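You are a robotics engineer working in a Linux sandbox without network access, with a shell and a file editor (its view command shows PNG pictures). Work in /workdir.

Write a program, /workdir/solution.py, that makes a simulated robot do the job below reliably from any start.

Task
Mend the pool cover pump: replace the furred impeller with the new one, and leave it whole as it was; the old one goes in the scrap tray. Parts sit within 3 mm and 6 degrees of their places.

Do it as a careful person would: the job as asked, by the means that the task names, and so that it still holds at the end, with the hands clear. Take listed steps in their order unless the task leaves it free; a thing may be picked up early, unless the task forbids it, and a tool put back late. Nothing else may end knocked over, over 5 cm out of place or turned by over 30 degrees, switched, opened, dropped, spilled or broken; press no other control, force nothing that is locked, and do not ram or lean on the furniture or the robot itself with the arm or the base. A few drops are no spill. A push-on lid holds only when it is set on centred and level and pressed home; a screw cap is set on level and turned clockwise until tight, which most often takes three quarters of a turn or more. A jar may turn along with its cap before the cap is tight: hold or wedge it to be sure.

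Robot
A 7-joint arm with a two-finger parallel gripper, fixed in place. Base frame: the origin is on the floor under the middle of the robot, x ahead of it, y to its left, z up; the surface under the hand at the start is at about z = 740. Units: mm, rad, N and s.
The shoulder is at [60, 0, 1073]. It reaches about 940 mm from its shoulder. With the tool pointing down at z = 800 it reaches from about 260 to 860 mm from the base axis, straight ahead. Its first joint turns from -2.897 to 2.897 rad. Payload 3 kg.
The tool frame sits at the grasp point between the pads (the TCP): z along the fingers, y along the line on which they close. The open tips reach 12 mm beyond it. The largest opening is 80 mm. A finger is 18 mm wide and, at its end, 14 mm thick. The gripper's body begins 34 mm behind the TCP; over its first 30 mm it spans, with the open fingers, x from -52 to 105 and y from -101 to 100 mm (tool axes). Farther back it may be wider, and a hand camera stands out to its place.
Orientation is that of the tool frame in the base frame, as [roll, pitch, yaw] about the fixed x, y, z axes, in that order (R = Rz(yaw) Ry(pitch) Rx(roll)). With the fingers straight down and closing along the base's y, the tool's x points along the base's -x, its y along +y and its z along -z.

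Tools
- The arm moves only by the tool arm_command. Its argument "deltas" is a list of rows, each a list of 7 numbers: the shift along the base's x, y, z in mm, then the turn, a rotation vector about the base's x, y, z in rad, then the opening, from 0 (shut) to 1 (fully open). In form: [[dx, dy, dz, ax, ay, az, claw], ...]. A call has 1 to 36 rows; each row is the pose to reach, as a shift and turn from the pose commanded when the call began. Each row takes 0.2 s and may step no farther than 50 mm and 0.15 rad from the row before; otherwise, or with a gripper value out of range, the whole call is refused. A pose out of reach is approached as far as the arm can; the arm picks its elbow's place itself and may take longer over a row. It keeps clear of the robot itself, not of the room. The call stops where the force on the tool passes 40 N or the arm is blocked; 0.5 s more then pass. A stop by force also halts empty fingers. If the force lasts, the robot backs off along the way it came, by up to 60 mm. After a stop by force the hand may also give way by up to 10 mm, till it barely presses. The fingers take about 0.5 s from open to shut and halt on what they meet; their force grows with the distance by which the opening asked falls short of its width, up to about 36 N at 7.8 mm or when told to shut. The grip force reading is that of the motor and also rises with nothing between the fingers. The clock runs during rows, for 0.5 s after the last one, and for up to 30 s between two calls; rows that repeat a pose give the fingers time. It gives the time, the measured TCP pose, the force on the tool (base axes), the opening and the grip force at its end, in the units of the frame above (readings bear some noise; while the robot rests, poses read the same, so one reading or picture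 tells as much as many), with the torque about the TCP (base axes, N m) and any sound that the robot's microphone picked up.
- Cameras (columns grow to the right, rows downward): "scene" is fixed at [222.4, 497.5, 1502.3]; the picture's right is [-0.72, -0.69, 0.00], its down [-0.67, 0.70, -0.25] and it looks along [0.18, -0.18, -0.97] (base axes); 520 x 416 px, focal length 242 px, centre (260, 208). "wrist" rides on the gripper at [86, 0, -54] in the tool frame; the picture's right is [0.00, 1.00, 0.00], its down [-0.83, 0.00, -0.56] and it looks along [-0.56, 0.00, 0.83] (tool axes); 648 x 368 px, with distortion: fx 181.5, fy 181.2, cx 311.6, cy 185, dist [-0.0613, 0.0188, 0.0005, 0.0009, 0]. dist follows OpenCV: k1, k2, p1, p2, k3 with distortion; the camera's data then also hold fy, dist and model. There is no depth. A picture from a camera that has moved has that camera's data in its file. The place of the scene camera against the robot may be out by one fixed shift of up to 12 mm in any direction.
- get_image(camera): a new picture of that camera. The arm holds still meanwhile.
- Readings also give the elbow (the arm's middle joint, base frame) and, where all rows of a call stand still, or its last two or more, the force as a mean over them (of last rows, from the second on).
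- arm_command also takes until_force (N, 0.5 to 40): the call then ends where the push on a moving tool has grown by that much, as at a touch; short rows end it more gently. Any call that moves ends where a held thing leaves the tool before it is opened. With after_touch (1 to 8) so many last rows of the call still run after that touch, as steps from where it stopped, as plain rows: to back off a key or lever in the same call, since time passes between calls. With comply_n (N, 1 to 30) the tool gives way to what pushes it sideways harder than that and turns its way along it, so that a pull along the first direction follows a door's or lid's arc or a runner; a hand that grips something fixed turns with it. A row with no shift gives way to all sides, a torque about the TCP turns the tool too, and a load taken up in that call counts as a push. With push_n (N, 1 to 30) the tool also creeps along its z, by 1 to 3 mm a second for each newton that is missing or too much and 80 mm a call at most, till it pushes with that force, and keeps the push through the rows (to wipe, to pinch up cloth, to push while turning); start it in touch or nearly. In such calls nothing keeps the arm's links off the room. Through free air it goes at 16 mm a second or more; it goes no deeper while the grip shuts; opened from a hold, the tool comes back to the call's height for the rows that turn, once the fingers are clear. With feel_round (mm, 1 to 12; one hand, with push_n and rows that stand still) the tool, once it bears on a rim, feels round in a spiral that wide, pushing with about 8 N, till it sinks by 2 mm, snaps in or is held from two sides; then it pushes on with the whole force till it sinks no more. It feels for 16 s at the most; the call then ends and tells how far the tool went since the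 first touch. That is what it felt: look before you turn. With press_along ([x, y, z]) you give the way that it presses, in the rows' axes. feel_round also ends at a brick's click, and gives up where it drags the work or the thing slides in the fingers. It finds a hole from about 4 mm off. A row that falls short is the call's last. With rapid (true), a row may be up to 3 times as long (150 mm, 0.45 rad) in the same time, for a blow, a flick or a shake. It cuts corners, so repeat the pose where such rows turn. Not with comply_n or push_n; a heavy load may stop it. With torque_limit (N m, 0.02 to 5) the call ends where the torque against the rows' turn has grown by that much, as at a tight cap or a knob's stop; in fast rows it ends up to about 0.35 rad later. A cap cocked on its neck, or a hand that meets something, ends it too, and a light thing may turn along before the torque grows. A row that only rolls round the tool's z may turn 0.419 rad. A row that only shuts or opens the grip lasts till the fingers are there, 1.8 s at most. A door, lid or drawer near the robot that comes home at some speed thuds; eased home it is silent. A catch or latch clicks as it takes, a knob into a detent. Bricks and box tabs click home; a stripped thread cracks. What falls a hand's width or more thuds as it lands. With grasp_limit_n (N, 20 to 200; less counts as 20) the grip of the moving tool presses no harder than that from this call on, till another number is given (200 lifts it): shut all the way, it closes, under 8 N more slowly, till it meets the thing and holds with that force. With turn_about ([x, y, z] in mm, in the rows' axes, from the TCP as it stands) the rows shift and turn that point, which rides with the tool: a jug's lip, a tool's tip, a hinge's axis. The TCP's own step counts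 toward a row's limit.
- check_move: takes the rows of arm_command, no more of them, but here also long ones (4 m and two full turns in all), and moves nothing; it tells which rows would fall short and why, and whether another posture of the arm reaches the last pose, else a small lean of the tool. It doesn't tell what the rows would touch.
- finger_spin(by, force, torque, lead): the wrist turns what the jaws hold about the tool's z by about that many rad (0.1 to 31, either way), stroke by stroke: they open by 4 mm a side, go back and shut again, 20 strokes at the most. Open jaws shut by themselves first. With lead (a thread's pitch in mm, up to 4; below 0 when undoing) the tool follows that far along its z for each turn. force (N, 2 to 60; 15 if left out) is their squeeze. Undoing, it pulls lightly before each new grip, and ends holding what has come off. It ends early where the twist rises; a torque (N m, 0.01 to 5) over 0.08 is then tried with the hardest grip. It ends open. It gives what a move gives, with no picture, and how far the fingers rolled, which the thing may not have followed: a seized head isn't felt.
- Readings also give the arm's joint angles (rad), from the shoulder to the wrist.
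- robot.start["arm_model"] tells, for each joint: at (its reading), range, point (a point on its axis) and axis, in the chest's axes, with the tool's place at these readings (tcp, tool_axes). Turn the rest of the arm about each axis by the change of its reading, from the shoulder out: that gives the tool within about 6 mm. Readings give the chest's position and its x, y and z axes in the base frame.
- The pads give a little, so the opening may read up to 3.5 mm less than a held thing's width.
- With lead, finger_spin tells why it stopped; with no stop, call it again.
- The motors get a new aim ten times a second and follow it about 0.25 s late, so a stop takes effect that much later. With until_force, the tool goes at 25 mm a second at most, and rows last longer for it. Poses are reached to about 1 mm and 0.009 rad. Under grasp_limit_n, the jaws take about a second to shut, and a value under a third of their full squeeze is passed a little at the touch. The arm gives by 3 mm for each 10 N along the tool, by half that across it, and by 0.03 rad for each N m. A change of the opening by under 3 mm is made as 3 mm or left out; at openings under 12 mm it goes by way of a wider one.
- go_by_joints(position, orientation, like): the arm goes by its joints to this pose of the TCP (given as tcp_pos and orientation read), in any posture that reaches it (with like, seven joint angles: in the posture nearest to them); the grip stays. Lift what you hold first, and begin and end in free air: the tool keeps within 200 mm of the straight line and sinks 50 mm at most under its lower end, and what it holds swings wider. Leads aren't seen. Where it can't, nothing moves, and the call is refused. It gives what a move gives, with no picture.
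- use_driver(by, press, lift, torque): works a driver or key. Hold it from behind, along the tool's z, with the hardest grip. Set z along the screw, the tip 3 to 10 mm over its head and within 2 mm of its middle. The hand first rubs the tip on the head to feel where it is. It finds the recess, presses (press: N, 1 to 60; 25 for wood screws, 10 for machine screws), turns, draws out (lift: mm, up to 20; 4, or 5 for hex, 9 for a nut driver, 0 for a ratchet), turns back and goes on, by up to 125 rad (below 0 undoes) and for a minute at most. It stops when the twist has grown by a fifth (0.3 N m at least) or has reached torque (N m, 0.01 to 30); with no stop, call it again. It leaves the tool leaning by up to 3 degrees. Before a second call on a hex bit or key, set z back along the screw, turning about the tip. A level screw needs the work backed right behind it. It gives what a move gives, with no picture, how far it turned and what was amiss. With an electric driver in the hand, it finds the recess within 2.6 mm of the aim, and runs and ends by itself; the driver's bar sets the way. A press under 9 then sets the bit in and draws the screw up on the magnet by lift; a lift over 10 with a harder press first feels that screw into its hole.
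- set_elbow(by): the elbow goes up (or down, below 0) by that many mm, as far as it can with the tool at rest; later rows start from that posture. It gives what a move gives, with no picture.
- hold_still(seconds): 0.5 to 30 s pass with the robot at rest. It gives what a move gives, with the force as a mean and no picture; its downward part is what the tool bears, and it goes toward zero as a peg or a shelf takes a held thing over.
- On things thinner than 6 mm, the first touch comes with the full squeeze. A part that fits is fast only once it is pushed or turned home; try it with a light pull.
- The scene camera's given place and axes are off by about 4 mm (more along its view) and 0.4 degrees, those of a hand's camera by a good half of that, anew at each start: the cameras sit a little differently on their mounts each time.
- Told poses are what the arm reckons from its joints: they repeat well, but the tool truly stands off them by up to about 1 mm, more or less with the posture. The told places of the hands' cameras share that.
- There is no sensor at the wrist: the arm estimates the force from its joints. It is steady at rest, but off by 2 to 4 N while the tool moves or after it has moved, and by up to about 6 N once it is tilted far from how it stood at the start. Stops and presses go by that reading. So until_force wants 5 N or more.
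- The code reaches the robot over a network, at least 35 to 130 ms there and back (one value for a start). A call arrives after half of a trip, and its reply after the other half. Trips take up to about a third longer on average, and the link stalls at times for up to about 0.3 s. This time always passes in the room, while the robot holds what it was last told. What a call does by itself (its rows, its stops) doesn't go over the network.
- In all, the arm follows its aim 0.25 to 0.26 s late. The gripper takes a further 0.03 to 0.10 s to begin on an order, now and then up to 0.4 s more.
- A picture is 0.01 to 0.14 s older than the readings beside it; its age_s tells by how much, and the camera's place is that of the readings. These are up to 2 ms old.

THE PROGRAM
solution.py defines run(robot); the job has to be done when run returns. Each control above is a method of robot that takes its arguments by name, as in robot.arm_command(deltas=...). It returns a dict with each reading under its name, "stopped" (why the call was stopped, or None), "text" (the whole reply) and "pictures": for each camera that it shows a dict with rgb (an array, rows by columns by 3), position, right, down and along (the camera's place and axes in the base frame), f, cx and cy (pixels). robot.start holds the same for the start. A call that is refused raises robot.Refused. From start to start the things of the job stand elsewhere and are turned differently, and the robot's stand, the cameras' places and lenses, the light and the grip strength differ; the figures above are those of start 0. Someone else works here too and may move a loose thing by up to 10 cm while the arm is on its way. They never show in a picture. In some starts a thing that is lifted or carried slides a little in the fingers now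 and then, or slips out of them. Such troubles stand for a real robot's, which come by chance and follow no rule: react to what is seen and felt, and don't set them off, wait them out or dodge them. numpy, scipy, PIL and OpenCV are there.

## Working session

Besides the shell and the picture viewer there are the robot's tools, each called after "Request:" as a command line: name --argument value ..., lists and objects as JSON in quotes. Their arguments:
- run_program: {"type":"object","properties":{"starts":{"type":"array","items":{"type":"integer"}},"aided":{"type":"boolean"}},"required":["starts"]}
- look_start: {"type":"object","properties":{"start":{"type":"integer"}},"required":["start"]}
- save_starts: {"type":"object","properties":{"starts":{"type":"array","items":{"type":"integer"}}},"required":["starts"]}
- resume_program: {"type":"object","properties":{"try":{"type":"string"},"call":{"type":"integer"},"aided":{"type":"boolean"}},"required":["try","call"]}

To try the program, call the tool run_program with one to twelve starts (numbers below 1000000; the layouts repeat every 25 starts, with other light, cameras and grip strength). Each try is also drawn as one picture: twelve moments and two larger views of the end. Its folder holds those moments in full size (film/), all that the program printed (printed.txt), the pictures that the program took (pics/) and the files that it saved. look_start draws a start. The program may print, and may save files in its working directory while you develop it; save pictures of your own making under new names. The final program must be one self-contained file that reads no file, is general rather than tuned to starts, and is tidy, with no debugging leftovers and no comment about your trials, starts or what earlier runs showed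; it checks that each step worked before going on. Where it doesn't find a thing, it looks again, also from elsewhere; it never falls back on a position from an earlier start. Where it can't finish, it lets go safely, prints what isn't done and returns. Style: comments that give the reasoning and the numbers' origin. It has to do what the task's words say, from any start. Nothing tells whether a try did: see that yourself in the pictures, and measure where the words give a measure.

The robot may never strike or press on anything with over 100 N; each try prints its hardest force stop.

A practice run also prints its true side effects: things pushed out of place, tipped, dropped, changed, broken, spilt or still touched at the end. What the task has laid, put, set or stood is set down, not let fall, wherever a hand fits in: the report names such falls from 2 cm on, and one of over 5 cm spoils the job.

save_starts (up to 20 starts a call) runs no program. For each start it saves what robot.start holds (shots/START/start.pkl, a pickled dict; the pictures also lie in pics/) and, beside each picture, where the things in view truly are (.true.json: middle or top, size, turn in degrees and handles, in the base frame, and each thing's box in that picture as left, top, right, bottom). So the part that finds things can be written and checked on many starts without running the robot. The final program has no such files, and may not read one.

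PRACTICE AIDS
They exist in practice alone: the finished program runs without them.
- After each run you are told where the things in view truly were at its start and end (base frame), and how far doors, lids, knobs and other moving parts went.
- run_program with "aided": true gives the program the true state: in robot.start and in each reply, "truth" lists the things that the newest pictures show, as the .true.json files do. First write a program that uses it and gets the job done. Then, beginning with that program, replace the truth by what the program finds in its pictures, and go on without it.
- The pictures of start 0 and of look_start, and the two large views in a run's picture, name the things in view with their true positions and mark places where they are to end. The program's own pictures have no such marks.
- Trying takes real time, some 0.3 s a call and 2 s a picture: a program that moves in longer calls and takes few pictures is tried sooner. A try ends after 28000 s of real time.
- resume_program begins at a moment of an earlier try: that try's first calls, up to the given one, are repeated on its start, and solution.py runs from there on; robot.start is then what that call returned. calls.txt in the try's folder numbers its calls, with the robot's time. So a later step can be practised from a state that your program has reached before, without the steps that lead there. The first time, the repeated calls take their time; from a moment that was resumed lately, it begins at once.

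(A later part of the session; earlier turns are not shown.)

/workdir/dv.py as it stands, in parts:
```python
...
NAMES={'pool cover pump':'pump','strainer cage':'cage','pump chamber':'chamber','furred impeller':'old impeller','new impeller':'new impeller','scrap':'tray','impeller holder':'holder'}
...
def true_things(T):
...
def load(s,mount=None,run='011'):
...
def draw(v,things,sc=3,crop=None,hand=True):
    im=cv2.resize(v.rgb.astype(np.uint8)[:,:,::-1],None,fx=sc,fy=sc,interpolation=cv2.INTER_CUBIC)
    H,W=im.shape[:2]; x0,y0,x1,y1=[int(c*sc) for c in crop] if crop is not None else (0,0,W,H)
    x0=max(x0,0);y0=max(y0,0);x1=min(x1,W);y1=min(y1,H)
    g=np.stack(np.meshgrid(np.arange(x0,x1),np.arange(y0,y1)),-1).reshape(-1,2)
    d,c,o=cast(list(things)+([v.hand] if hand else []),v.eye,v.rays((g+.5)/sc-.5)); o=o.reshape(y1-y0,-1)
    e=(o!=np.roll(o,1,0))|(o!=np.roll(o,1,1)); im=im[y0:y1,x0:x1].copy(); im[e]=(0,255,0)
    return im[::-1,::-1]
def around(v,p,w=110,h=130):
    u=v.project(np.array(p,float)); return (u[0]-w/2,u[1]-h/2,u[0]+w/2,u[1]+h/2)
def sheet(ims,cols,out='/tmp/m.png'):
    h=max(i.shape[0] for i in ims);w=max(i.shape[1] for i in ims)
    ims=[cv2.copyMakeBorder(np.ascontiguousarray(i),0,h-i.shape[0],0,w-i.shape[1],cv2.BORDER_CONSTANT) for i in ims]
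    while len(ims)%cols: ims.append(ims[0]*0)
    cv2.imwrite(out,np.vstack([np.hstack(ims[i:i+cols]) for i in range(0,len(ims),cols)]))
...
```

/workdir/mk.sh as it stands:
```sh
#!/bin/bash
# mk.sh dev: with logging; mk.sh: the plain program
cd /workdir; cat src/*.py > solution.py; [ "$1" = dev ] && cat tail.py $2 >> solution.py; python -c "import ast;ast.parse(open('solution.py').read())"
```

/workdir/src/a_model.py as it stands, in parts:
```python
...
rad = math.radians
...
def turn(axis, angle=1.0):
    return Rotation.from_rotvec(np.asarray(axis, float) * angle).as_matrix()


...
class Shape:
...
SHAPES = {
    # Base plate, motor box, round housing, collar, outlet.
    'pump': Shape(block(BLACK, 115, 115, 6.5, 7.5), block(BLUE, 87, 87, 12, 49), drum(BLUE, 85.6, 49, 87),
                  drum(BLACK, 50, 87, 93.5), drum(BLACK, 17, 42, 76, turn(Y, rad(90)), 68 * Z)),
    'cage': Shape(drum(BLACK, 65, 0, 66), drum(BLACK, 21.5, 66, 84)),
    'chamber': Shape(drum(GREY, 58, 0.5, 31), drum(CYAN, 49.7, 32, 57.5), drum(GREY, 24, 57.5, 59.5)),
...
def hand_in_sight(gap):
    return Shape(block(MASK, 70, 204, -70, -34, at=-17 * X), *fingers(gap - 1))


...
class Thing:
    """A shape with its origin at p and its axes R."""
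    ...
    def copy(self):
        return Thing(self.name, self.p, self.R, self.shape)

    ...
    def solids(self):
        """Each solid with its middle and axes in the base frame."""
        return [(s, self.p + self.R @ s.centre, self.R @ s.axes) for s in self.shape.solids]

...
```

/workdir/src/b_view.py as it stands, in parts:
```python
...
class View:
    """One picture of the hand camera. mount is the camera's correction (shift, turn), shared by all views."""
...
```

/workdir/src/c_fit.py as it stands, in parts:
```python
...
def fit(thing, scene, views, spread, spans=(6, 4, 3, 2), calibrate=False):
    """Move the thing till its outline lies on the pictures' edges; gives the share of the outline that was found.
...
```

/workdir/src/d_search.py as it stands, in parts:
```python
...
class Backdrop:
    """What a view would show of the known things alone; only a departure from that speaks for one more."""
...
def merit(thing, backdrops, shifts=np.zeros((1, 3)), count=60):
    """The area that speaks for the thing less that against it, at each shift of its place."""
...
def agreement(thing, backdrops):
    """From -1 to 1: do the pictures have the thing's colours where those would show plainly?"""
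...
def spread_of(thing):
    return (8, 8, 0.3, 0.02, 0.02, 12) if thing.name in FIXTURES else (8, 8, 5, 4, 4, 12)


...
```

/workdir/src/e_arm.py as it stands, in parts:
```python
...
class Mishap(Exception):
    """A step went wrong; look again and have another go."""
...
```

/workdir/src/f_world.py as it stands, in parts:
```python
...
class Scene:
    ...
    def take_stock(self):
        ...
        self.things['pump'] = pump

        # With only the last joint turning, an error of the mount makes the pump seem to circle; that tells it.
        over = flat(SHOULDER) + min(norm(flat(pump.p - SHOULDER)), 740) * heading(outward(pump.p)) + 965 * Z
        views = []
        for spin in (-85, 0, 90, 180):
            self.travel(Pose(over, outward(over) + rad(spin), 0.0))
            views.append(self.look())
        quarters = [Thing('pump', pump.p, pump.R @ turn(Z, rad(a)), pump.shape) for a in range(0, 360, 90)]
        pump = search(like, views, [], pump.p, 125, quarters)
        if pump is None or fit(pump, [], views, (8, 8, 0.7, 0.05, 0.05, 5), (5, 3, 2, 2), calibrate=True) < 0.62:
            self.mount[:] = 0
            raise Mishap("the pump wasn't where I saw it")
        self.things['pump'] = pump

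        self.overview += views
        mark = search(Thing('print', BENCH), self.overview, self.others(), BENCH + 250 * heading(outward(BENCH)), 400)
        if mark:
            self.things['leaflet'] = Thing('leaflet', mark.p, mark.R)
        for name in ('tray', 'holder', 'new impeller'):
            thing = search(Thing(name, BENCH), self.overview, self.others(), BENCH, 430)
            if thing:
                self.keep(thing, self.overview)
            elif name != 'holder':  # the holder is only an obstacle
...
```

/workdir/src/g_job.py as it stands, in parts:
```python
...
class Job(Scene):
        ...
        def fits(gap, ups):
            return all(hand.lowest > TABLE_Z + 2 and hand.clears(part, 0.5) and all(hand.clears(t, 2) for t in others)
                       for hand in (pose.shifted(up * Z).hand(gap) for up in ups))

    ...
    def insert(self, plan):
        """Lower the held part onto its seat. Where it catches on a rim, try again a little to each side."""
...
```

```bash
cd /workdir; cat src/g_job.py; cat tail.py; cat dv.py
```

```text
# ------------------------------------------------------------------ the job
# Where on its axis each part may be taken (height of the TCP over its foot, width there), best first.
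# The cage goes by its knob, since a pad can catch in its slots; the chamber by its wall, since the foam is soft.
# An impeller goes by its wheel: deep where there is room, by the vanes alone in the well, or by its magnet.
WHEEL = ((45, 41), (50, 41), (55.5, 41), (57.5, 41), (20, 19))
GRIPS = {'cage': ((81, 21), (83, 21), (15, 65)), 'chamber': ((32, 57), (22, 57)),
         'old impeller': WHEEL, 'new impeller': WHEEL}
HOVER = 48  # from this far over a grasp the camera sees the whole part beyond the fingers
PRESS = 34  # push fits take up to about 25 N, and the force reading may be 6 N off

# A place for a part: its cost in planning, where, the point under the part's middle, and its tilt (None: as it is).
Target = namedtuple('Target', 'cost where spot tilt')
Plan = namedtuple('Plan', 'grasp width opening release target')


def strain(az, lean, p):
    """The hand works best looking outward and leaning a little that way."""
    return ((lean - rad(10)) / rad(20)) ** 2 + ((az - outward(p)) / rad(60)) ** 2


def fingertip_drop(lean):
    return 12 * math.cos(lean) + 9 * abs(math.sin(lean))


class Job(Scene):
    def __init__(self, robot):
        super().__init__(robot)
        self.home_yaw = {}  # how each part was turned on the pump
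        self.todo = []

    # -------------------------------------------------------------- planning
    def parking_spots(self, name):
        """Bare table near the pump, well away from everything else; the best few, with their costs."""
        pump = self.things['pump'].p
        spots = np.array([flat(SHOULDER) + far * heading(outward(pump) + rad(way)) + TABLE_Z * Z
                          for far in range(470, 701, 15) for way in range(-28, 29, 2)])
        room = np.min([thing.distance(spots + up * Z) for thing in self.others(name) for up in (5, 30, 60)], axis=0)
        ring = spots + np.array([r * heading(rad(a)) for r in (25, 70) for a in range(0, 360, 45)])[:, None]
        bare = np.max([view.rather(TABLE, GREY, view.project(ring)) * view.inside(view.project(ring))
                       for view in self.overview], axis=0).mean(axis=0)
        # The open hand is 200 mm wide, so 125 mm to the next thing leaves room to take either of them.
        cost = np.maximum(125 - room, 0) / 8 + norm(spots - pump, axis=1) / 100 + 10 * np.maximum(0.7 - bare, 0)
        found = []
        while len(found) < 3:
            found.append((cost.min(), spots[np.argmin(cost)]))
            cost[norm(spots - found[-1][1], axis=1) < 70] = np.inf
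        return found

    def targets(self, part, where):
        """Where the part may go now. What can't get there in one go is set on the table first, more upright."""
        spots = self.parking_spots(part.name)
        tilts = [rad(tilt) for tilt in LOOKS[part.name][1] if tilt == 0 or rad(tilt + 25) < part.tilt]
        found = [Target(20 + 25 * rank + cost, 'table', spot, tilt)
                 for rank, tilt in enumerate([*tilts, None]) for cost, spot in spots]
        if where == 'pump' and part.tilt < rad(30):
            found.append(Target(0, where, self.seated(part.name).p, 0))
        if where == 'tray':
            tray = self.things['tray']
            found += [Target((abs(a) + abs(b)) / 40, where, tray.p + tray.R @ (a, b, 4), 0 if part.tilt < rad(30) else None)
                      for a in (-24, 0, 24) for b in (-16, 0, 16)]
        return found

    def grasps(self, part):
        """Each way to take the part, whatever is in the way: (cost, pose, width, whether it can be tipped so)."""
        if part.tilt > rad(9):
            ways = bearing(part.R[:, 2]) + np.radians((0, 180))
        elif 'impeller' in part.name:  # the pads close on two opposite vanes
            ways = part.yaw + np.radians(range(90, 450, 60))
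        else:
            ways = outward(part.p) + np.radians(range(0, 360, 20))
        holds = [(3 * rank, part.at(height), width, ways, True) for rank, (height, width) in enumerate(GRIPS[part.name])]
        if abs(part.tilt - rad(90)) < rad(25) and part.name != 'cage':  # short enough to be taken end to end
            holds.append((15, part.middle, 62, ways + rad(90), False))
        for cost, p, width, ways, tips in holds:
            for way, lean in itertools.product(ways, np.radians(range(-65, 61, 5))):
                pose = Pose(p, unwound(way, p), lean)
                if pose.in_reach() and pose.shifted(70 * Z).in_reach():
                    yield cost + strain(pose.az, lean, p), pose, width, tips

    def turns(self, part, grasp, target):
        """The hand's headings and lean that give the part the target's tilt, and on the pump its old turn."""
        axis = part.R[:, 2]
        tipped = math.atan2(axis @ heading(grasp.az), axis[2])
        lean = grasp.lean + (0 if target.tilt is None else tipped - math.copysign(target.tilt, tipped))
        ways = outward(target.spot) + np.radians((0, -45, 45, 90, 180))
        if target.where == 'pump':
            ways = grasp.az + self.things['pump'].yaw + self.home_yaw[part.name] - part.yaw
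            ways += np.radians(range(0, 360, 60) if 'impeller' in part.name else (0,))
        for az in (unwound(way, target.spot) for way in ways) if abs(lean) < rad(66) else ():
            # A part that is left lying is easiest to take again with its top toward the robot.
            away = (target.tilt != 0 and target.where == 'table') * math.sin(tipped) * math.cos(az - outward(target.spot))
            yield strain(az, lean, target.spot) + 6 * max(away, 0), az, lean

    def landing(self, target, az, lean):
        """The tool pose in which the held part rests on the target."""
        pose = Pose(np.zeros(3), az, lean)
        part = self.carried(pose)
        pose = pose.shifted(target.spot - flat(part.middle) - (part.p[2] if part.tilt < rad(3) else part.lowest) * Z)
        if target.where == 'pump' and 'impeller' in part.name:
            # The fingers can't follow into the collar. The last few mm the impeller slides down its well alone.
            pose = pose.at_height(max(pose.p[2], TABLE_Z + ENTRY[part.name] + 2 + fingertip_drop(lean)))
        return pose

    def room_to_open(self, pose, part, width):
        """An opening with which the hand can go straight down to pose, round the part, and up again; or None."""
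        others = [thing for thing in self.things.values() if thing.name != part.name]

        def fits(gap, ups):
            return all(hand.lowest > TABLE_Z + 2 and hand.clears(part, 0.5) and all(hand.clears(t, 2) for t in others)
                       for hand in (pose.shifted(up * Z).hand(gap) for up in ups))

        if pose.in_reach() and fits(width + 6, (0,)):
            gaps = (min(gap, FULL_OPENING) for gap in (width + 22, width + 12, 70) if gap > width)
            return next((gap for gap in gaps if fits(gap, (0, 7, 16, 28, 45, 70))), None)
        return None

    def plan(self, part, where):
        """The cheapest pair of grasp and release that is clear of everything and that the arm can do."""
        targets, grasps = self.targets(part, where), list(self.grasps(part))
        options = sorted((cost + target.cost + extra, k, n, az, lean)
                         for k, (cost, grasp, _, tips) in enumerate(grasps)
                         for n, target in enumerate(targets) if tips or target.tilt is None
                         for extra, az, lean in self.turns(part, grasp, target))
        openings, refusals = {}, 0
        for _, k, n, az, lean in options:
            _, grasp, width, _ = grasps[k]
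            if k not in openings:
                openings[k] = self.room_to_open(grasp, part, width)
            if not openings[k]:
                continue
            self.hold(part, grasp)
            release = self.landing(targets[n], az, lean)
            result, self.held = self.carried(release), None
            if not (release.shifted(70 * Z).in_reach() and self.room_to_open(release, result, width)):
                continue
            if self.arm.can_pass([grasp.shifted(90 * Z), grasp, grasp.shifted(90 * Z), release.shifted(90 * Z), release]):
                return Plan(grasp, width, openings[k], release, targets[n])
            refusals += 1
            if refusals % 3 == 0:
                openings[k] = None
            if refusals > 40:
                break
        raise Mishap(f"I see no way to take the {part.name}")

    # -------------------------------------------------------------- handling
    def refresh(self, name):
        """Look at a part from where the hand is; False if it is not about where it was thought to be."""
        before, view = self.things[name].copy(), self.look()
        if self.on_pump(before):
            pump = self.things['pump'].copy()
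            if not self.update('pump', view):
                view = self.look()
            moved = self.things['pump'].R @ pump.R.T
            self.things[name] = Thing(name, self.things['pump'].p + moved @ (before.p - pump.p), moved @ before.R)
        stayed, now = self.update(name, view), self.things[name]
        return stayed and norm(now.middle - before.middle) < 7 and now.R[:, 2] @ before.R[:, 2] > math.cos(rad(12))

    def pick(self, name, where):
        """Take the part in hand, once two looks agree on where it is; gives the plan."""
        settled = False
        for _ in range(6):
            part = self.things[name]
            plan = self.plan(part, where)
            self.arm.opening = plan.opening
            self.travel(plan.grasp.shifted(HOVER * Z))
            if settled:
                break
            settled = self.refresh(name)
        else:
            raise Mishap(f"the {name} keeps moving")
        self.arm.lower(plan.grasp.p[2], force=8)
        if self.arm.p[2] > plan.grasp.p[2] + 4:
            raise Mishap(f"the fingers met something over the {name}")

        # A last look with the part between the open fingers; from this close it is good to a fraction of a mm.
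        found = self.confirm(name, [self.look()])
        shift = flat(self.things[name].middle - part.middle + plan.grasp.p - self.arm.p)
        if not found or norm(shift) > 6 or self.things[name].R[:, 2] @ part.R[:, 2] < math.cos(rad(15)):
            raise Mishap(f"the {name} isn't between the fingers")
        if norm(shift) > 0.8:
            self.arm.line(self.arm.pose.shifted(shift), 2, until_force=8)
        self.arm.open_to(0)
        if not 0.6 * plan.width < self.arm.gap < plan.width + 6:
            self.arm.open_to(plan.opening)
            raise Mishap(f"the fingers didn't close on the {name} as they should")
        self.hold(self.things.pop(name), self.arm)
        return plan

    def lift(self):
        """The first 14 mm slowly: a push fit lets go within them, and the load must then be the part's alone."""
        start = self.arm.pose
        if not self.arm.line(start.shifted(14 * Z), 2):
            raise Mishap(f"the lift was cut short ({self.arm.state['stopped']})")
        if self.arm.push < -12:
            self.arm.line(start, 2)
            self.release(self.arm.gap + 20)
            raise Mishap("the part didn't come free")

    def release(self, opening):
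        """Take the load off, open, and rise to where the part can be seen."""
        if self.arm.push > 4:
            self.arm.nudge(0.35 * self.arm.push)  # the arm gives by 0.3 mm a newton, the pads a little more
        self.things[self.held.name], self.held = self.carried(self.arm), None
        self.arm.open_to(opening)
        self.arm.move(self.arm.pose.shifted(HOVER * Z), 12)

    def aim(self, target):
        """The landing pose for the part as it now sits in the hand."""
        pose, part = self.arm.pose, self.carried(self.arm)
        tipped = math.atan2(part.R[:, 2] @ heading(pose.az), part.R[2, 2])
        lean = pose.lean + (0 if target.tilt is None else tipped - math.copysign(target.tilt, tipped))
        landing = self.landing(target, pose.az, lean)
        if abs(lean - pose.lean) > rad(3) and not self.is_free([landing.hand(self.arm.gap)], 1):
            return self.landing(target, pose.az, pose.lean)
        return landing

    def set_down(self, plan):
        """Carry the part to its place on the table or in the tray, and let go once it touches."""
        name, target = self.held.name, plan.target
        tray = self.things['tray'].copy()
        self.travel(plan.release.shifted(45 * Z))
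        view = self.look()
        self.check_hold(view)
        if target.where == 'tray':
            self.update('tray', view)
            target = target._replace(spot=target.spot + self.things['tray'].p - tray.p)
        landing = self.aim(target)
        self.travel(landing.shifted(24 * Z))
        if self.arm.lower(landing.p[2] - 8):
            raise Mishap(f"the {name} touched nothing")
        if self.arm.gap < 4 or self.arm.p[2] > landing.p[2] + 5:
            self.check_hold(self.look())
            if self.carried(self.arm).lowest > target.spot[2] + 6:
                raise Mishap(f"something is in the {name}'s way")
        self.release(self.room_to_open(self.arm.pose.shifted(2 * Z), self.carried(self.arm), plan.width) or plan.width + 12)
        self.update(name, self.look())

    def insert(self, plan):
        """Lower the held part onto its seat. Where it catches on a rim, try again a little to each side."""
        name = self.held.name
        over = plan.release.shifted((TABLE_Z + ENTRY[name] + 14 - self.carried(plan.release).p[2]) * Z)
        # The fits leave about 2 mm of play, and the pictures are least sure along the camera's heading.
        for ahead, left in ((0, 0), (0, 0), (1.6, 0), (-1.6, 0), (0, 1.6), (0, -1.6), (3, 0), (-3, 0)):
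            self.travel(over)
            view = self.look()
            self.check_hold(view)
            self.update('pump', view)
            seat = self.seated(name).p
            target = plan.target._replace(spot=seat + turn(Z, over.az) @ (ahead, left, 0))
            landing = self.aim(target)
            over = landing.shifted((TABLE_Z + ENTRY[name] + 8 - self.carried(landing).p[2]) * Z)
            self.travel(over)
            self.arm.move(self.arm.pose.shifted(flat(target.spot - self.carried(self.arm).p)), 2)
            self.arm.lower(landing.p[2] - (0 if 'impeller' in name else 4))
            if self.is_in(name):
                return
        raise Mishap(f"the {name} won't go onto its seat")

    def is_in(self, name):
        """After lowering: is the held part on its seat, and if it is a push fit, has it snapped home?"""
        seat = self.seated(name).p[2]
        depth = 20 if 'impeller' in name else 7
        if self.arm.gap < 4 or self.carried(self.arm).p[2] > seat + min(depth, 3 + 14 * ('impeller' in name)):
            self.check_hold(self.look())  # an early touch may only mean that it has slid down in the fingers
        if self.carried(self.arm).p[2] > seat + depth:
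            return False
        if 'impeller' in name:
            return True
        if self.arm.p[2] - seat > GRIPS[name][0][0] + 9:
            return True  # too little of it is left between the pads to press by; it is taken anew
        for _ in range(14):
            if self.arm.heard('snap'):
                self.home = name
                return True
            if self.arm.push > PRESS:
                break
            self.arm.nudge(-3 if self.arm.push < PRESS - 8 else -1.5)
        self.arm.line(self.arm.pose.shifted(20 * Z), 3)
        return False

    def handle(self, name, where):
        """One move of the part toward where it is wanted."""
        plan = self.pick(name, where)
        self.home = None
        if plan.target.where != 'pump':
            self.lift()
            return self.set_down(plan)
        part = self.carried(self.arm)
        if not (self.on_pump(part) and part.p[2] < plan.target.spot[2] + 3 and self.is_in(name)):
            self.lift()
            self.insert(plan)
        self.release(min(plan.width + 20, FULL_OPENING))
        self.refresh(name)

    def recover(self):
        """After a mishap: put down what is still held, or find what has fallen."""
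        self.arm.wait(2)  # what fell may still be rolling
        if self.held and self.arm.gap > 4:
            self.arm.line(self.arm.pose.shifted(20 * Z), 4)
            spot = self.parking_spots(self.held.name)[0][1]
            landing = self.landing(Target(0, 'table', spot, None), outward(spot), self.arm.pose.lean)
            self.travel(landing.shifted(50 * Z))
            self.arm.lower(TABLE_Z + 12)
            self.release(min(self.arm.gap + 20, FULL_OPENING))
            return
        fallen, self.held = self.held and self.carried(self.arm), None
        if self.arm.gap < 4:
            self.arm.open_to(40)
        self.arm.line(self.arm.pose.at_height(min(self.arm.p[2] + 70, 1045)), 12)
        self.arm.open_to(FULL_OPENING)
        if fallen:
            self.lost = (fallen.name, fallen.middle)

    # -------------------------------------------------------------- the steps; each gives True once it is done
    def loosen(self, name):
        """From now on this part is a thing of its own."""
        if self.fast and self.fast[-1].name == name:
            self.fast.pop()
            self.things[name] = self.seated(name)
            self.reshape_pump()

    def take_off(self, name):
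        self.loosen(name)
        self.home_yaw[name] = 0.0
        if self.things[name].lowest < TABLE_Z + 20:
            return True
        self.handle(name, 'table')

    def in_tray(self, part):
        tray = self.things['tray']
        inside = (part.middle - tray.p) @ tray.R
        return abs(inside[0]) < 50 and abs(inside[1]) < 40 and part.lowest < TABLE_Z + 10

    def scrap(self, name):
        self.loosen(name)
        if 'new impeller' not in self.home_yaw:
            self.travel(self.plan(self.things[name], 'tray').grasp.shifted(HOVER * Z))
            self.refresh(name)
            self.home_yaw['new impeller'] = self.things[name].yaw - self.things['pump'].yaw
        if self.in_tray(self.things[name]):
            return True
        self.handle(name, 'tray')

    def put_on(self, name):
        part, pump = self.things[name], self.things['pump']
        seated = norm(part.p - self.seated(name).p) < 3 and part.tilt < rad(6)
        if seated and ('impeller' in name or self.home == name):
            self.fast.append(Thing(name, SEAT[name] * Z, pump.R.T @ self.things.pop(name).R))
            self.reshape_pump()
            return True
        self.handle(name, 'pump')

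    def attempt(self, step, *names):
        failed = False
        for _ in range(12):
            try:
                if failed:
                    self.recover()
                failed = False
                if self.lost:
                    self.find(*self.lost, [self.look()])
                    self.lost = None
                if step(*names):
                    return
            except (Mishap, self.robot.Refused) as mishap:
                print(f"{mishap}; trying again")
                failed = True
        raise Stuck("it failed too often")

    home = lost = None

    def mend(self):
        self.todo = [("find the things", self.take_stock), ("take off the cage", self.take_off, 'cage'),
                     ("take off the chamber", self.take_off, 'chamber'),
                     ("put the old impeller in the tray", self.scrap, 'old impeller'),
                     ("fit the new impeller", self.put_on, 'new impeller'),
                     ("refit the chamber", self.put_on, 'chamber'), ("refit the cage", self.put_on, 'cage')]
        while self.todo:
            self.attempt(*self.todo[0][1:])
            self.todo.pop(0)


def run(robot):
    job = Job(robot)
    try:
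        job.mend()
        print("The pump is mended.")
    except Stuck as reason:
        print(f"Stopped: {reason}. Not done: {'; '.join(step[0] for step in job.todo)}.")
    job.recover()


# ---- development logging
import pickle as _pk, time as _t, traceback as _tb
_log=open('log.txt','w'); _T={}; _J=[None]; _n=[0]
_NM={'pool cover pump':'pump','strainer cage':'cage','pump chamber':'chamber','furred impeller':'old impeller','new impeller':'new impeller','scrap':'tray','impeller holder':'holder'}
np.set_printoptions(suppress=True,precision=1,linewidth=200)
def L(*a): print('%6.1f'%_J[0].arm.state['clock'],*a,file=_log,flush=True)
def _ps(p): return '%s az%.0f l%.0f'%(np.round(p.p,1),np.degrees(p.az-outward(p.p)),np.degrees(p.lean))
def _ts(t):
    s='%s p%s tilt%.0f yaw%.0f'%(t.name,t.p,np.degrees(t.tilt),np.degrees(t.yaw))
    if t.name in _T and _T[t.name][1]==_n[0]:
        r=_T[t.name][0]; c=np.array(r.get('centre',r.get('top'))); m=t.at({'pump':47.5,'cage':42.5,'chamber':30,'holder':16,'tray':4}.get(t.name,30.5))+(9*t.R[:,0] if t.name=='pump' else 0)
        s+=' ERR%s true tilt %s yaw %s'%(m-c,r.get('tilt'),r['yaw'])
    return s
class _Rob:
    def __init__(s,r): s.r=r; s.start=r.start; s.Refused=r.Refused; s.calls=0
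    def __getattr__(s,k):
        def f(**kw):
            s.calls+=1; r=getattr(s.r,k)(**kw)
            if k=='get_image':
                _n[0]+=1
                for t in r.get('truth',[]):
                    if t['name'] in _NM: _T[_NM[t['name']]]=(t,_n[0])
            elif k=='check_move':
                if 'short' in r['text']: L('   check_move',r['text'][:150])
            else:
                h=[x for x in r['text'].split('\n') if 'heard' in x]
                if r['stopped'] or h: L('   #%d'%s.calls,(r['stopped'] or '')[:110],h,'z',r['tcp_pos'][2],'F',r['ft_force'],'gap',r['finger_gap'])
            return r
        return f
def _wrap(cls,name,pre=None,post=None):
    f=getattr(cls,name)
    def g(self,*a,**k):
        if pre: pre(self,*a,**k)
        try: r=f(self,*a,**k)
        except (Mishap,Stuck) as e:
            if not hasattr(e,'seen'): e.seen=1; L('!! #%d'%self.robot.calls,name,repr(e))
            raise
        if post: post(self,r,*a,**k)
        return r
    setattr(cls,name,g)
def _save(self,v):
    _pk.dump(dict(pic=dict(rgb=v.rgb.astype(np.uint8),position=v.told_eye,right=v.told_axes[:,0],down=v.told_axes[:,1],along=v.told_axes[:,2],f=v.f[0],fy=v.f[1],cx=v.centre[0]+.5,cy=v.centre[1]+.5,dist=v.dist),hand=(v.hand.p,v.hand.R,self.arm.gap),mount=self.mount.copy(),
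        things=[(t.name,t.p,t.R) for t in self.others()],fast=[(t.name,t.p,t.R) for t in self.fast],held=self.held and self.held.name,truth={k:t for k,(t,n) in _T.items() if n==_n[0]}),open('v%03d.pkl'%_n[0],'wb'))
_wrap(Scene,'look',post=_save)
_wrap(Scene,'keep',post=lambda s,r,t,v:L(' v%d keep'%_n[0],_ts(t)))
_wrap(Scene,'confirm',post=lambda s,r,n,v:r or L(' v%d NOT CONFIRMED'%_n[0],n,_T.get(n)))
_wrap(Scene,'find',pre=lambda s,n,*a:L('FIND',n))
_wrap(Scene,'check_hold',post=lambda s,r,v:L(' v%d hold'%_n[0],s.held.p,_ts(s.carried(v.hand)),'gap',s.arm.gap))
_wrap(Scene,'take_stock',post=lambda s,r:L('mount',s.mount[:3],np.degrees(s.mount[3:]),_ts(s.things['pump']),list(s.things)))
_wrap(Job,'plan',post=lambda s,r,p,w:L(' plan',p.name,_ps(r.grasp),'w',r.width,r.opening,'->',r.target.where,r.target.tilt,_ps(r.release)))
_wrap(Job,'pick',post=lambda s,r,n,w:L(' picked',n,s.held.p,'gap',s.arm.gap))
_wrap(Job,'is_in',pre=lambda s,n:L(' is_in? foot',s.carried(s.arm).p-s.seated(n).p,'F',s.arm.state['ft_force']),post=lambda s,r,n:L(' is_in',r,'foot',s.carried(s.arm).p-s.seated(n).p,'F',s.arm.state['ft_force']))
_wrap(Job,'handle',pre=lambda s,n,w:L('HANDLE #%d'%s.robot.calls,n,w))
for _k in ('set_down','insert','lift','recover','travel','attempt'): _wrap(Job,_k)
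_init=Job.__init__
def _i(self,r): _J[0]=self; _init(self,r)
Job.__init__=_i
_run=run
def run(robot):
    t=_t.process_time()
    try: _run(_Rob(robot))
    except Exception: L(_tb.format_exc()); raise
    L('END cpu %.0f'%(_t.process_time()-t),'pics',_n[0])
# development helpers: load the saved pictures with their truth
import pickle,glob,re,sys,os,numpy as np
for f in sorted(glob.glob('/workdir/src/*.py')): exec(compile(open(f).read(),f,'exec'))
NAMES={'pool cover pump':'pump','strainer cage':'cage','pump chamber':'chamber','furred impeller':'old impeller','new impeller':'new impeller','scrap':'tray','impeller holder':'holder'}
_mount={}
def told_mount(s):
    if s not in _mount:
        st=pickle.load(open(f'/workdir/shots/{s}/start.pkl','rb')); w=st['pictures']['wrist']
        R=Rotation.from_euler('xyz',st['orientation']).as_matrix()
        _mount[s]=(R.T@(np.array(w['position'])-st['tcp_pos']),R.T@np.stack([w[k] for k in('right','down','along')],1))
    return _mount[s]
def true_things(T):
    out={}
    for n,t in T.items():
        if n not in NAMES: continue
        k=NAMES[n]; R=turn(Z,rad(t['yaw']))
        if k=='tray': p=np.array(t['top'])-4*Z
        else:
            th=Thing(k,[0,0,0]); p=np.array(t['centre'])-{'pump':47.5,'cage':42.5,'chamber':30,'holder':16}.get(k,30.5)*Z
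            if k=='pump': p=p-9*R@X
            if t['tilt']<3 and k in('pump','holder'): p[2]=740
        out[k]=Thing(k,p,R); out[k].true_tilt=t.get('tilt',0); out[k].centre=np.array(t.get('centre',t.get('top')))
    return out
GAPS={}
def gap_of(n,tag,seq):
    return 80
def load(s,mount=None,run='011'):
    mount=np.zeros(6) if mount is None else mount
    c,A=told_mount(s); res=[]; held=None
    files=sorted(glob.glob(f'/workdir/runs/{run}_start{s}/d*.pkl'))
    ds=[pickle.load(open(f,'rb')) for f in files]
    for i,(f,d) in enumerate(zip(files,ds)):
        tag=f.split('_')[-1][:-4]; w=d['pictures']['wrist']
        Rt=np.stack([w[k] for k in('right','down','along')],1)@A.T; pt=np.array(w['position'])-Rt@c
        T=true_things(d['all']); seen={NAMES[t['name']] for t in d['truth'] if t['name'] in NAMES}
        parts=[k for k in('cage','chamber','old impeller','new impeller') if k in seen]
        near=min(parts,key=lambda k:np.linalg.norm(T[k].centre-pt-[0,0,{'cage':-15,'chamber':-1}.get(k,-27)])) if parts else None
        gap=80
        if tag in('grip','held'): gap={'cage':63,'chamber':56.5}.get(near,40.2)
        if tag=='hover' and near and 'imp' in near: gap=60
        if tag=='fitted' and near and 'imp' in near: gap=56
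        if 'last' in d: gap=d['last']['finger_gap']
        v=View(w,Thing('hand',pt,Rt,hand_in_sight(round(gap))),mount); v.tag=tag; v.n=i+1; v.T=T; v.seen=seen; v.near=near; v.s=s
        res.append(v)
    return res
def draw(v,things,sc=3,crop=None,hand=True):
    im=cv2.resize(v.rgb.astype(np.uint8)[:,:,::-1],None,fx=sc,fy=sc,interpolation=cv2.INTER_CUBIC)
    H,W=im.shape[:2]; x0,y0,x1,y1=[int(c*sc) for c in crop] if crop is not None else (0,0,W,H)
    x0=max(x0,0);y0=max(y0,0);x1=min(x1,W);y1=min(y1,H)
    g=np.stack(np.meshgrid(np.arange(x0,x1),np.arange(y0,y1)),-1).reshape(-1,2)
    d,c,o=cast(list(things)+([v.hand] if hand else []),v.eye,v.rays((g+.5)/sc-.5)); o=o.reshape(y1-y0,-1)
    e=(o!=np.roll(o,1,0))|(o!=np.roll(o,1,1)); im=im[y0:y1,x0:x1].copy(); im[e]=(0,255,0)
    return im[::-1,::-1]
def around(v,p,w=110,h=130):
    u=v.project(np.array(p,float)); return (u[0]-w/2,u[1]-h/2,u[0]+w/2,u[1]+h/2)
def sheet(ims,cols,out='/tmp/m.png'):
    h=max(i.shape[0] for i in ims);w=max(i.shape[1] for i in ims)
    ims=[cv2.copyMakeBorder(np.ascontiguousarray(i),0,h-i.shape[0],0,w-i.shape[1],cv2.BORDER_CONSTANT) for i in ims]
    while len(ims)%cols: ims.append(ims[0]*0)
    cv2.imwrite(out,np.vstack([np.hstack(ims[i:i+cols]) for i in range(0,len(ims),cols)]))
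STARTS=[1,2,3,4,5,6,7,8,12,13,18,20]
```

```bash
cd /workdir; cat >> dv.py <<'EOF'
def lv(run,n,mount=None):
    """a view logged by tail.py: v.things (beliefs), v.T (truth)"""
    d=pickle.load(open(glob.glob(f'/workdir/runs/{run}*/v{n:03d}.pkl')[0] if '/' not in run else f'{run}/v{n:03d}.pkl','rb'))
    p,R,gap=d['hand']
    v=View(d['pic'],Thing('hand',p,R,hand_in_sight(round(gap))),d['mount'].copy() if mount is None else mount)
    v.things={n_:Thing(n_,p,R) for n_,p,R in d['things']}; v.fast=[Thing(*f) for f in d['fast']]; v.held=d['held']; v.gap=gap
    if 'pump' in v.things and v.fast:
        v.things['pump'].shape=Shape(*SHAPES['pump'].solids,*[s._replace(centre=c,axes=a) for s,c,a in v.fast[-1].solids()])
    inv={b:a for a,b in NAMES.items()}
    v.truth=d['truth']; v.T=true_things({inv[k]:t for k,t in d['truth'].items()})
    return v
EOF
head -20 runs/014_start2/log.txt; ls runs/014_start2 | head -70 | tr '\n' ' '
cat > /tmp/a.py <<'EOF'
import sys; sys.path.insert(0,'/workdir')
from dv import *
m=np.zeros(6)
vs=[lv('014_start2',n,m) for n in range(1,8)]
print(vs[3].things['pump'].p, np.degrees(vs[3].things['pump'].yaw), vs[3].T['pump'].p, np.degrees(vs[3].T['pump'].yaw))
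sheet([draw(v,[vs[3].things['pump']],2,around(v,vs[3].things['pump'].middle,200,200)) for v in vs[3:]],4)
EOF
export OMP_NUM_THREADS=1 OPENBLAS_NUM_THREADS=1; python /tmp/a.py
```

```text
  20.1 !! #14 take_stock Mishap("the pump wasn't where I saw it")
  53.3 !! #32 take_stock Mishap("the pump wasn't where I saw it")
  85.1 !! #50 take_stock Mishap("the pump wasn't where I saw it")
 117.8 !! #68 take_stock Mishap("the pump wasn't where I saw it")
 149.0 !! #86 take_stock Mishap("the pump wasn't where I saw it")
 180.2 !! #104 take_stock Mishap("the pump wasn't where I saw it")
 213.5 !! #122 take_stock Mishap("the pump wasn't where I saw it")
 244.8 !! #140 take_stock Mishap("the pump wasn't where I saw it")
 277.2 !! #158 take_stock Mishap("the pump wasn't where I saw it")
 308.9 !! #176 take_stock Mishap("the pump wasn't where I saw it")
 340.2 !! #194 take_stock Mishap("the pump wasn't where I saw it")
 371.8 !! #212 take_stock Mishap("the pump wasn't where I saw it")
 371.8 !! #212 attempt Stuck('it failed too often')
 379.4 END cpu 41 pics 84
calls.txt film film.png log.txt pics printed.txt solution.py v001.pkl v002.pkl v003.pkl v004.pkl v005.pkl v006.pkl v007.pkl v008.pkl v009.pkl v010.pkl v011.pkl v012.pkl v013.pkl v014.pkl v015.pkl v016.pkl v017.pkl v018.pkl v019.pkl v020.pkl v021.pkl v022.pkl v023.pkl v024.pkl v025.pkl v026.pkl v027.pkl v028.pkl v029.pkl v030.pkl v031.pkl v032.pkl v033.pkl v034.pkl v035.pkl v036.pkl v037.pkl v038.pkl v039.pkl v040.pkl v041.pkl v042.pkl v043.pkl v044.pkl v045.pkl v046.pkl v047.pkl v048.pkl v049.pkl v050.pkl v051.pkl v052.pkl v053.pkl v054.pkl v055.pkl v056.pkl v057.pkl v058.pkl v059.pkl v060.pkl v061.pkl v062.pkl v063.pkl [518.07374222 654.31960633 740.07583541] 46.550823529641924 [521.5259418  654.25192533 740.        ] -43.99999999999999
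```

View /tmp/m.png

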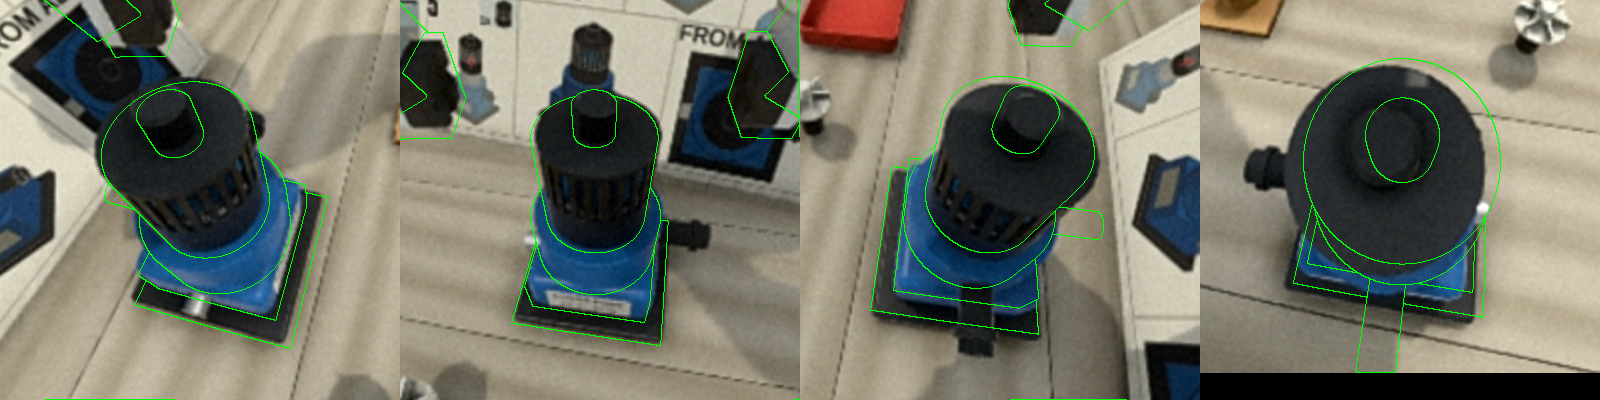

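```bash
cd /workdir; cat > /tmp/a.py <<'EOF'
import sys; sys.path.insert(0,'/workdir')
from dv import *
m=np.zeros(6)
vs=[lv('014_start2',n,m) for n in range(4,8)]
pump=vs[0].things['pump']
np.set_printoptions(suppress=True,precision=2)
best=None
for a in range(0,360,90):
    m[:]=0
    t=Thing('pump',pump.p,pump.R@turn(Z,rad(a)),pump.shape)
    s0=fit(t,[],vs,spread_of(t)); b=[Backdrop(v,[]) for v in vs]
    print(a,'uncal',s0,agreement(t,b),merit(t,b))
    s=fit(t,[],vs,(8,8,.7,.05,.05,5),(8,6,4,3,2,2),calibrate=True); b=[Backdrop(v,[]) for v in vs]
    print(a,s,agreement(t,b),merit(t,b),t.p,np.degrees(t.yaw),m[:3],np.degrees(m[3:]))
    if best is None or s>best[0]: best=(s,t,m.copy())
m[:]=best[2]
sheet([draw(v,[best[1]],2,around(v,pump.middle,200,200)) for v in vs],4)
EOF
export OMP_NUM_THREADS=1 OPENBLAS_NUM_THREADS=1; python /tmp/a.py
```

```text
0 uncal 0.5186470078057241 0.8532183524935574 [41315.79]
0 0.8495270851246776 0.8912297778858017 [42799.51] [522.21 654.04 739.88] 46.289548004129415 [-1.73  0.08  0.89] [-0.02 -0.1  -0.04]
90 uncal 0.5121136173767753 0.8363199234008789 [40021.81]
90 0.8205128205128205 0.8750925064086914 [41563.62] [522.21 654.04 739.87] 136.27931898155254 [-1.72  0.08  0.89] [-0.02 -0.1  -0.04]
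180 uncal 0.5091514143094842 0.8595556020736694 [39319.1]
180 0.815550041356493 0.8922079801559448 [40555.49] [522.23 654.07 739.95] -133.70043348161795 [-1.73  0.1   0.77] [-0.03 -0.1  -0.04]
270 uncal 0.5794392523364486 0.8849437832832336 [41700.75]
270 0.9010989010989011 0.9184050559997559 [43036.8] [522.23 654.06 739.9 ] -43.63286232004768 [-1.72  0.05  0.86] [-0.02 -0.1  -0.05]
```

View /tmp/m.png

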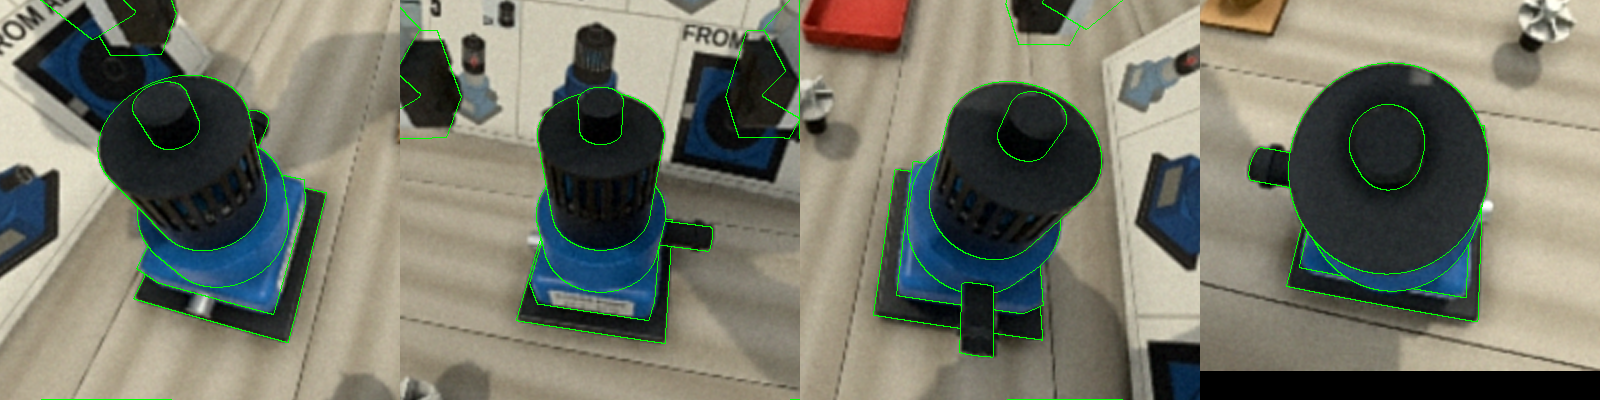

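```bash
cd /workdir; python - <<'EOF'
import re
f='src/f_world.py'; s=open(f).read()
a=s.index("        quarters = [Thing('pump'"); b=s.index("        self.overview += views")
s=s[:a]+'''        fits = []
        for quarter in range(4):  # from afar the outlet hardly shows, and without it the pump is square
            trial, self.mount[:] = Thing('pump', pump.p, pump.R @ turn(Z, rad(90 * quarter)), pump.shape), 0
            support = fit(trial, [], views, (8, 8, 0.7, 0.05, 0.05, 5), (8, 6, 4, 3, 2, 2), calibrate=True)
            fits.append((support, trial, self.mount.copy()))
        support, self.things['pump'], self.mount[:] = max(fits, key=lambda result: result[0])
        if support < 0.68:
            self.mount[:] = 0
            raise Mishap("the pump wasn't where I saw it")

'''+s[b:]
open(f,'w').write(s)
EOF
./mk.sh dev
```

```text
(no output)
```

Request:
run_program --starts '[2]' --aided true

```text
start 2: the program ran to its end; ended at 286 s after 204 calls; force stops 0; side effects: none; picture: runs/015_start2/film.png
truly, at the start (base frame, mm): pool cover pump middle [528.0, 648.0, 787.0], turned -44.0 degrees; new impeller middle [357.0, 622.0, 770.0], turned -63.0 degrees; filter foam middle [522.0, 655.0, 874.0], turned -44.0 degrees; pump chamber middle [522.0, 655.0, 858.0], turned -44.0 degrees; strainer cage middle [522.0, 655.0, 871.0], turned -44.0 degrees; scrap top [240.0, 750.0, 744.0], turned -45.0 degrees; impeller holder middle [537.0, 438.0, 756.0], turned -45.0 degrees
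truly, at the end (base frame, mm): pool cover pump middle [528.0, 648.0, 787.0], turned -44.0 degrees; pump chamber middle [521.0, 654.0, 858.0], turned -43.0 degrees; strainer cage middle [521.0, 654.0, 871.0], turned -43.0 degrees; furred impeller middle [241.0, 747.0, 775.0], turned -14.0 degrees; scrap top [240.0, 750.0, 744.0], turned -45.0 degrees; leaflet middle [670.0, 817.0, 873.0], turned -50.0 degrees; impeller holder middle [537.0, 438.0, 756.0], turned -45.0 degrees; scrap tray middle [240.0, 750.0, 752.0], turned -45.0 degrees
I can't see the new impeller in the hand; trying again
the arm didn't get there (None); trying again
the arm didn't get there (None); trying again
The pump is mended.
```

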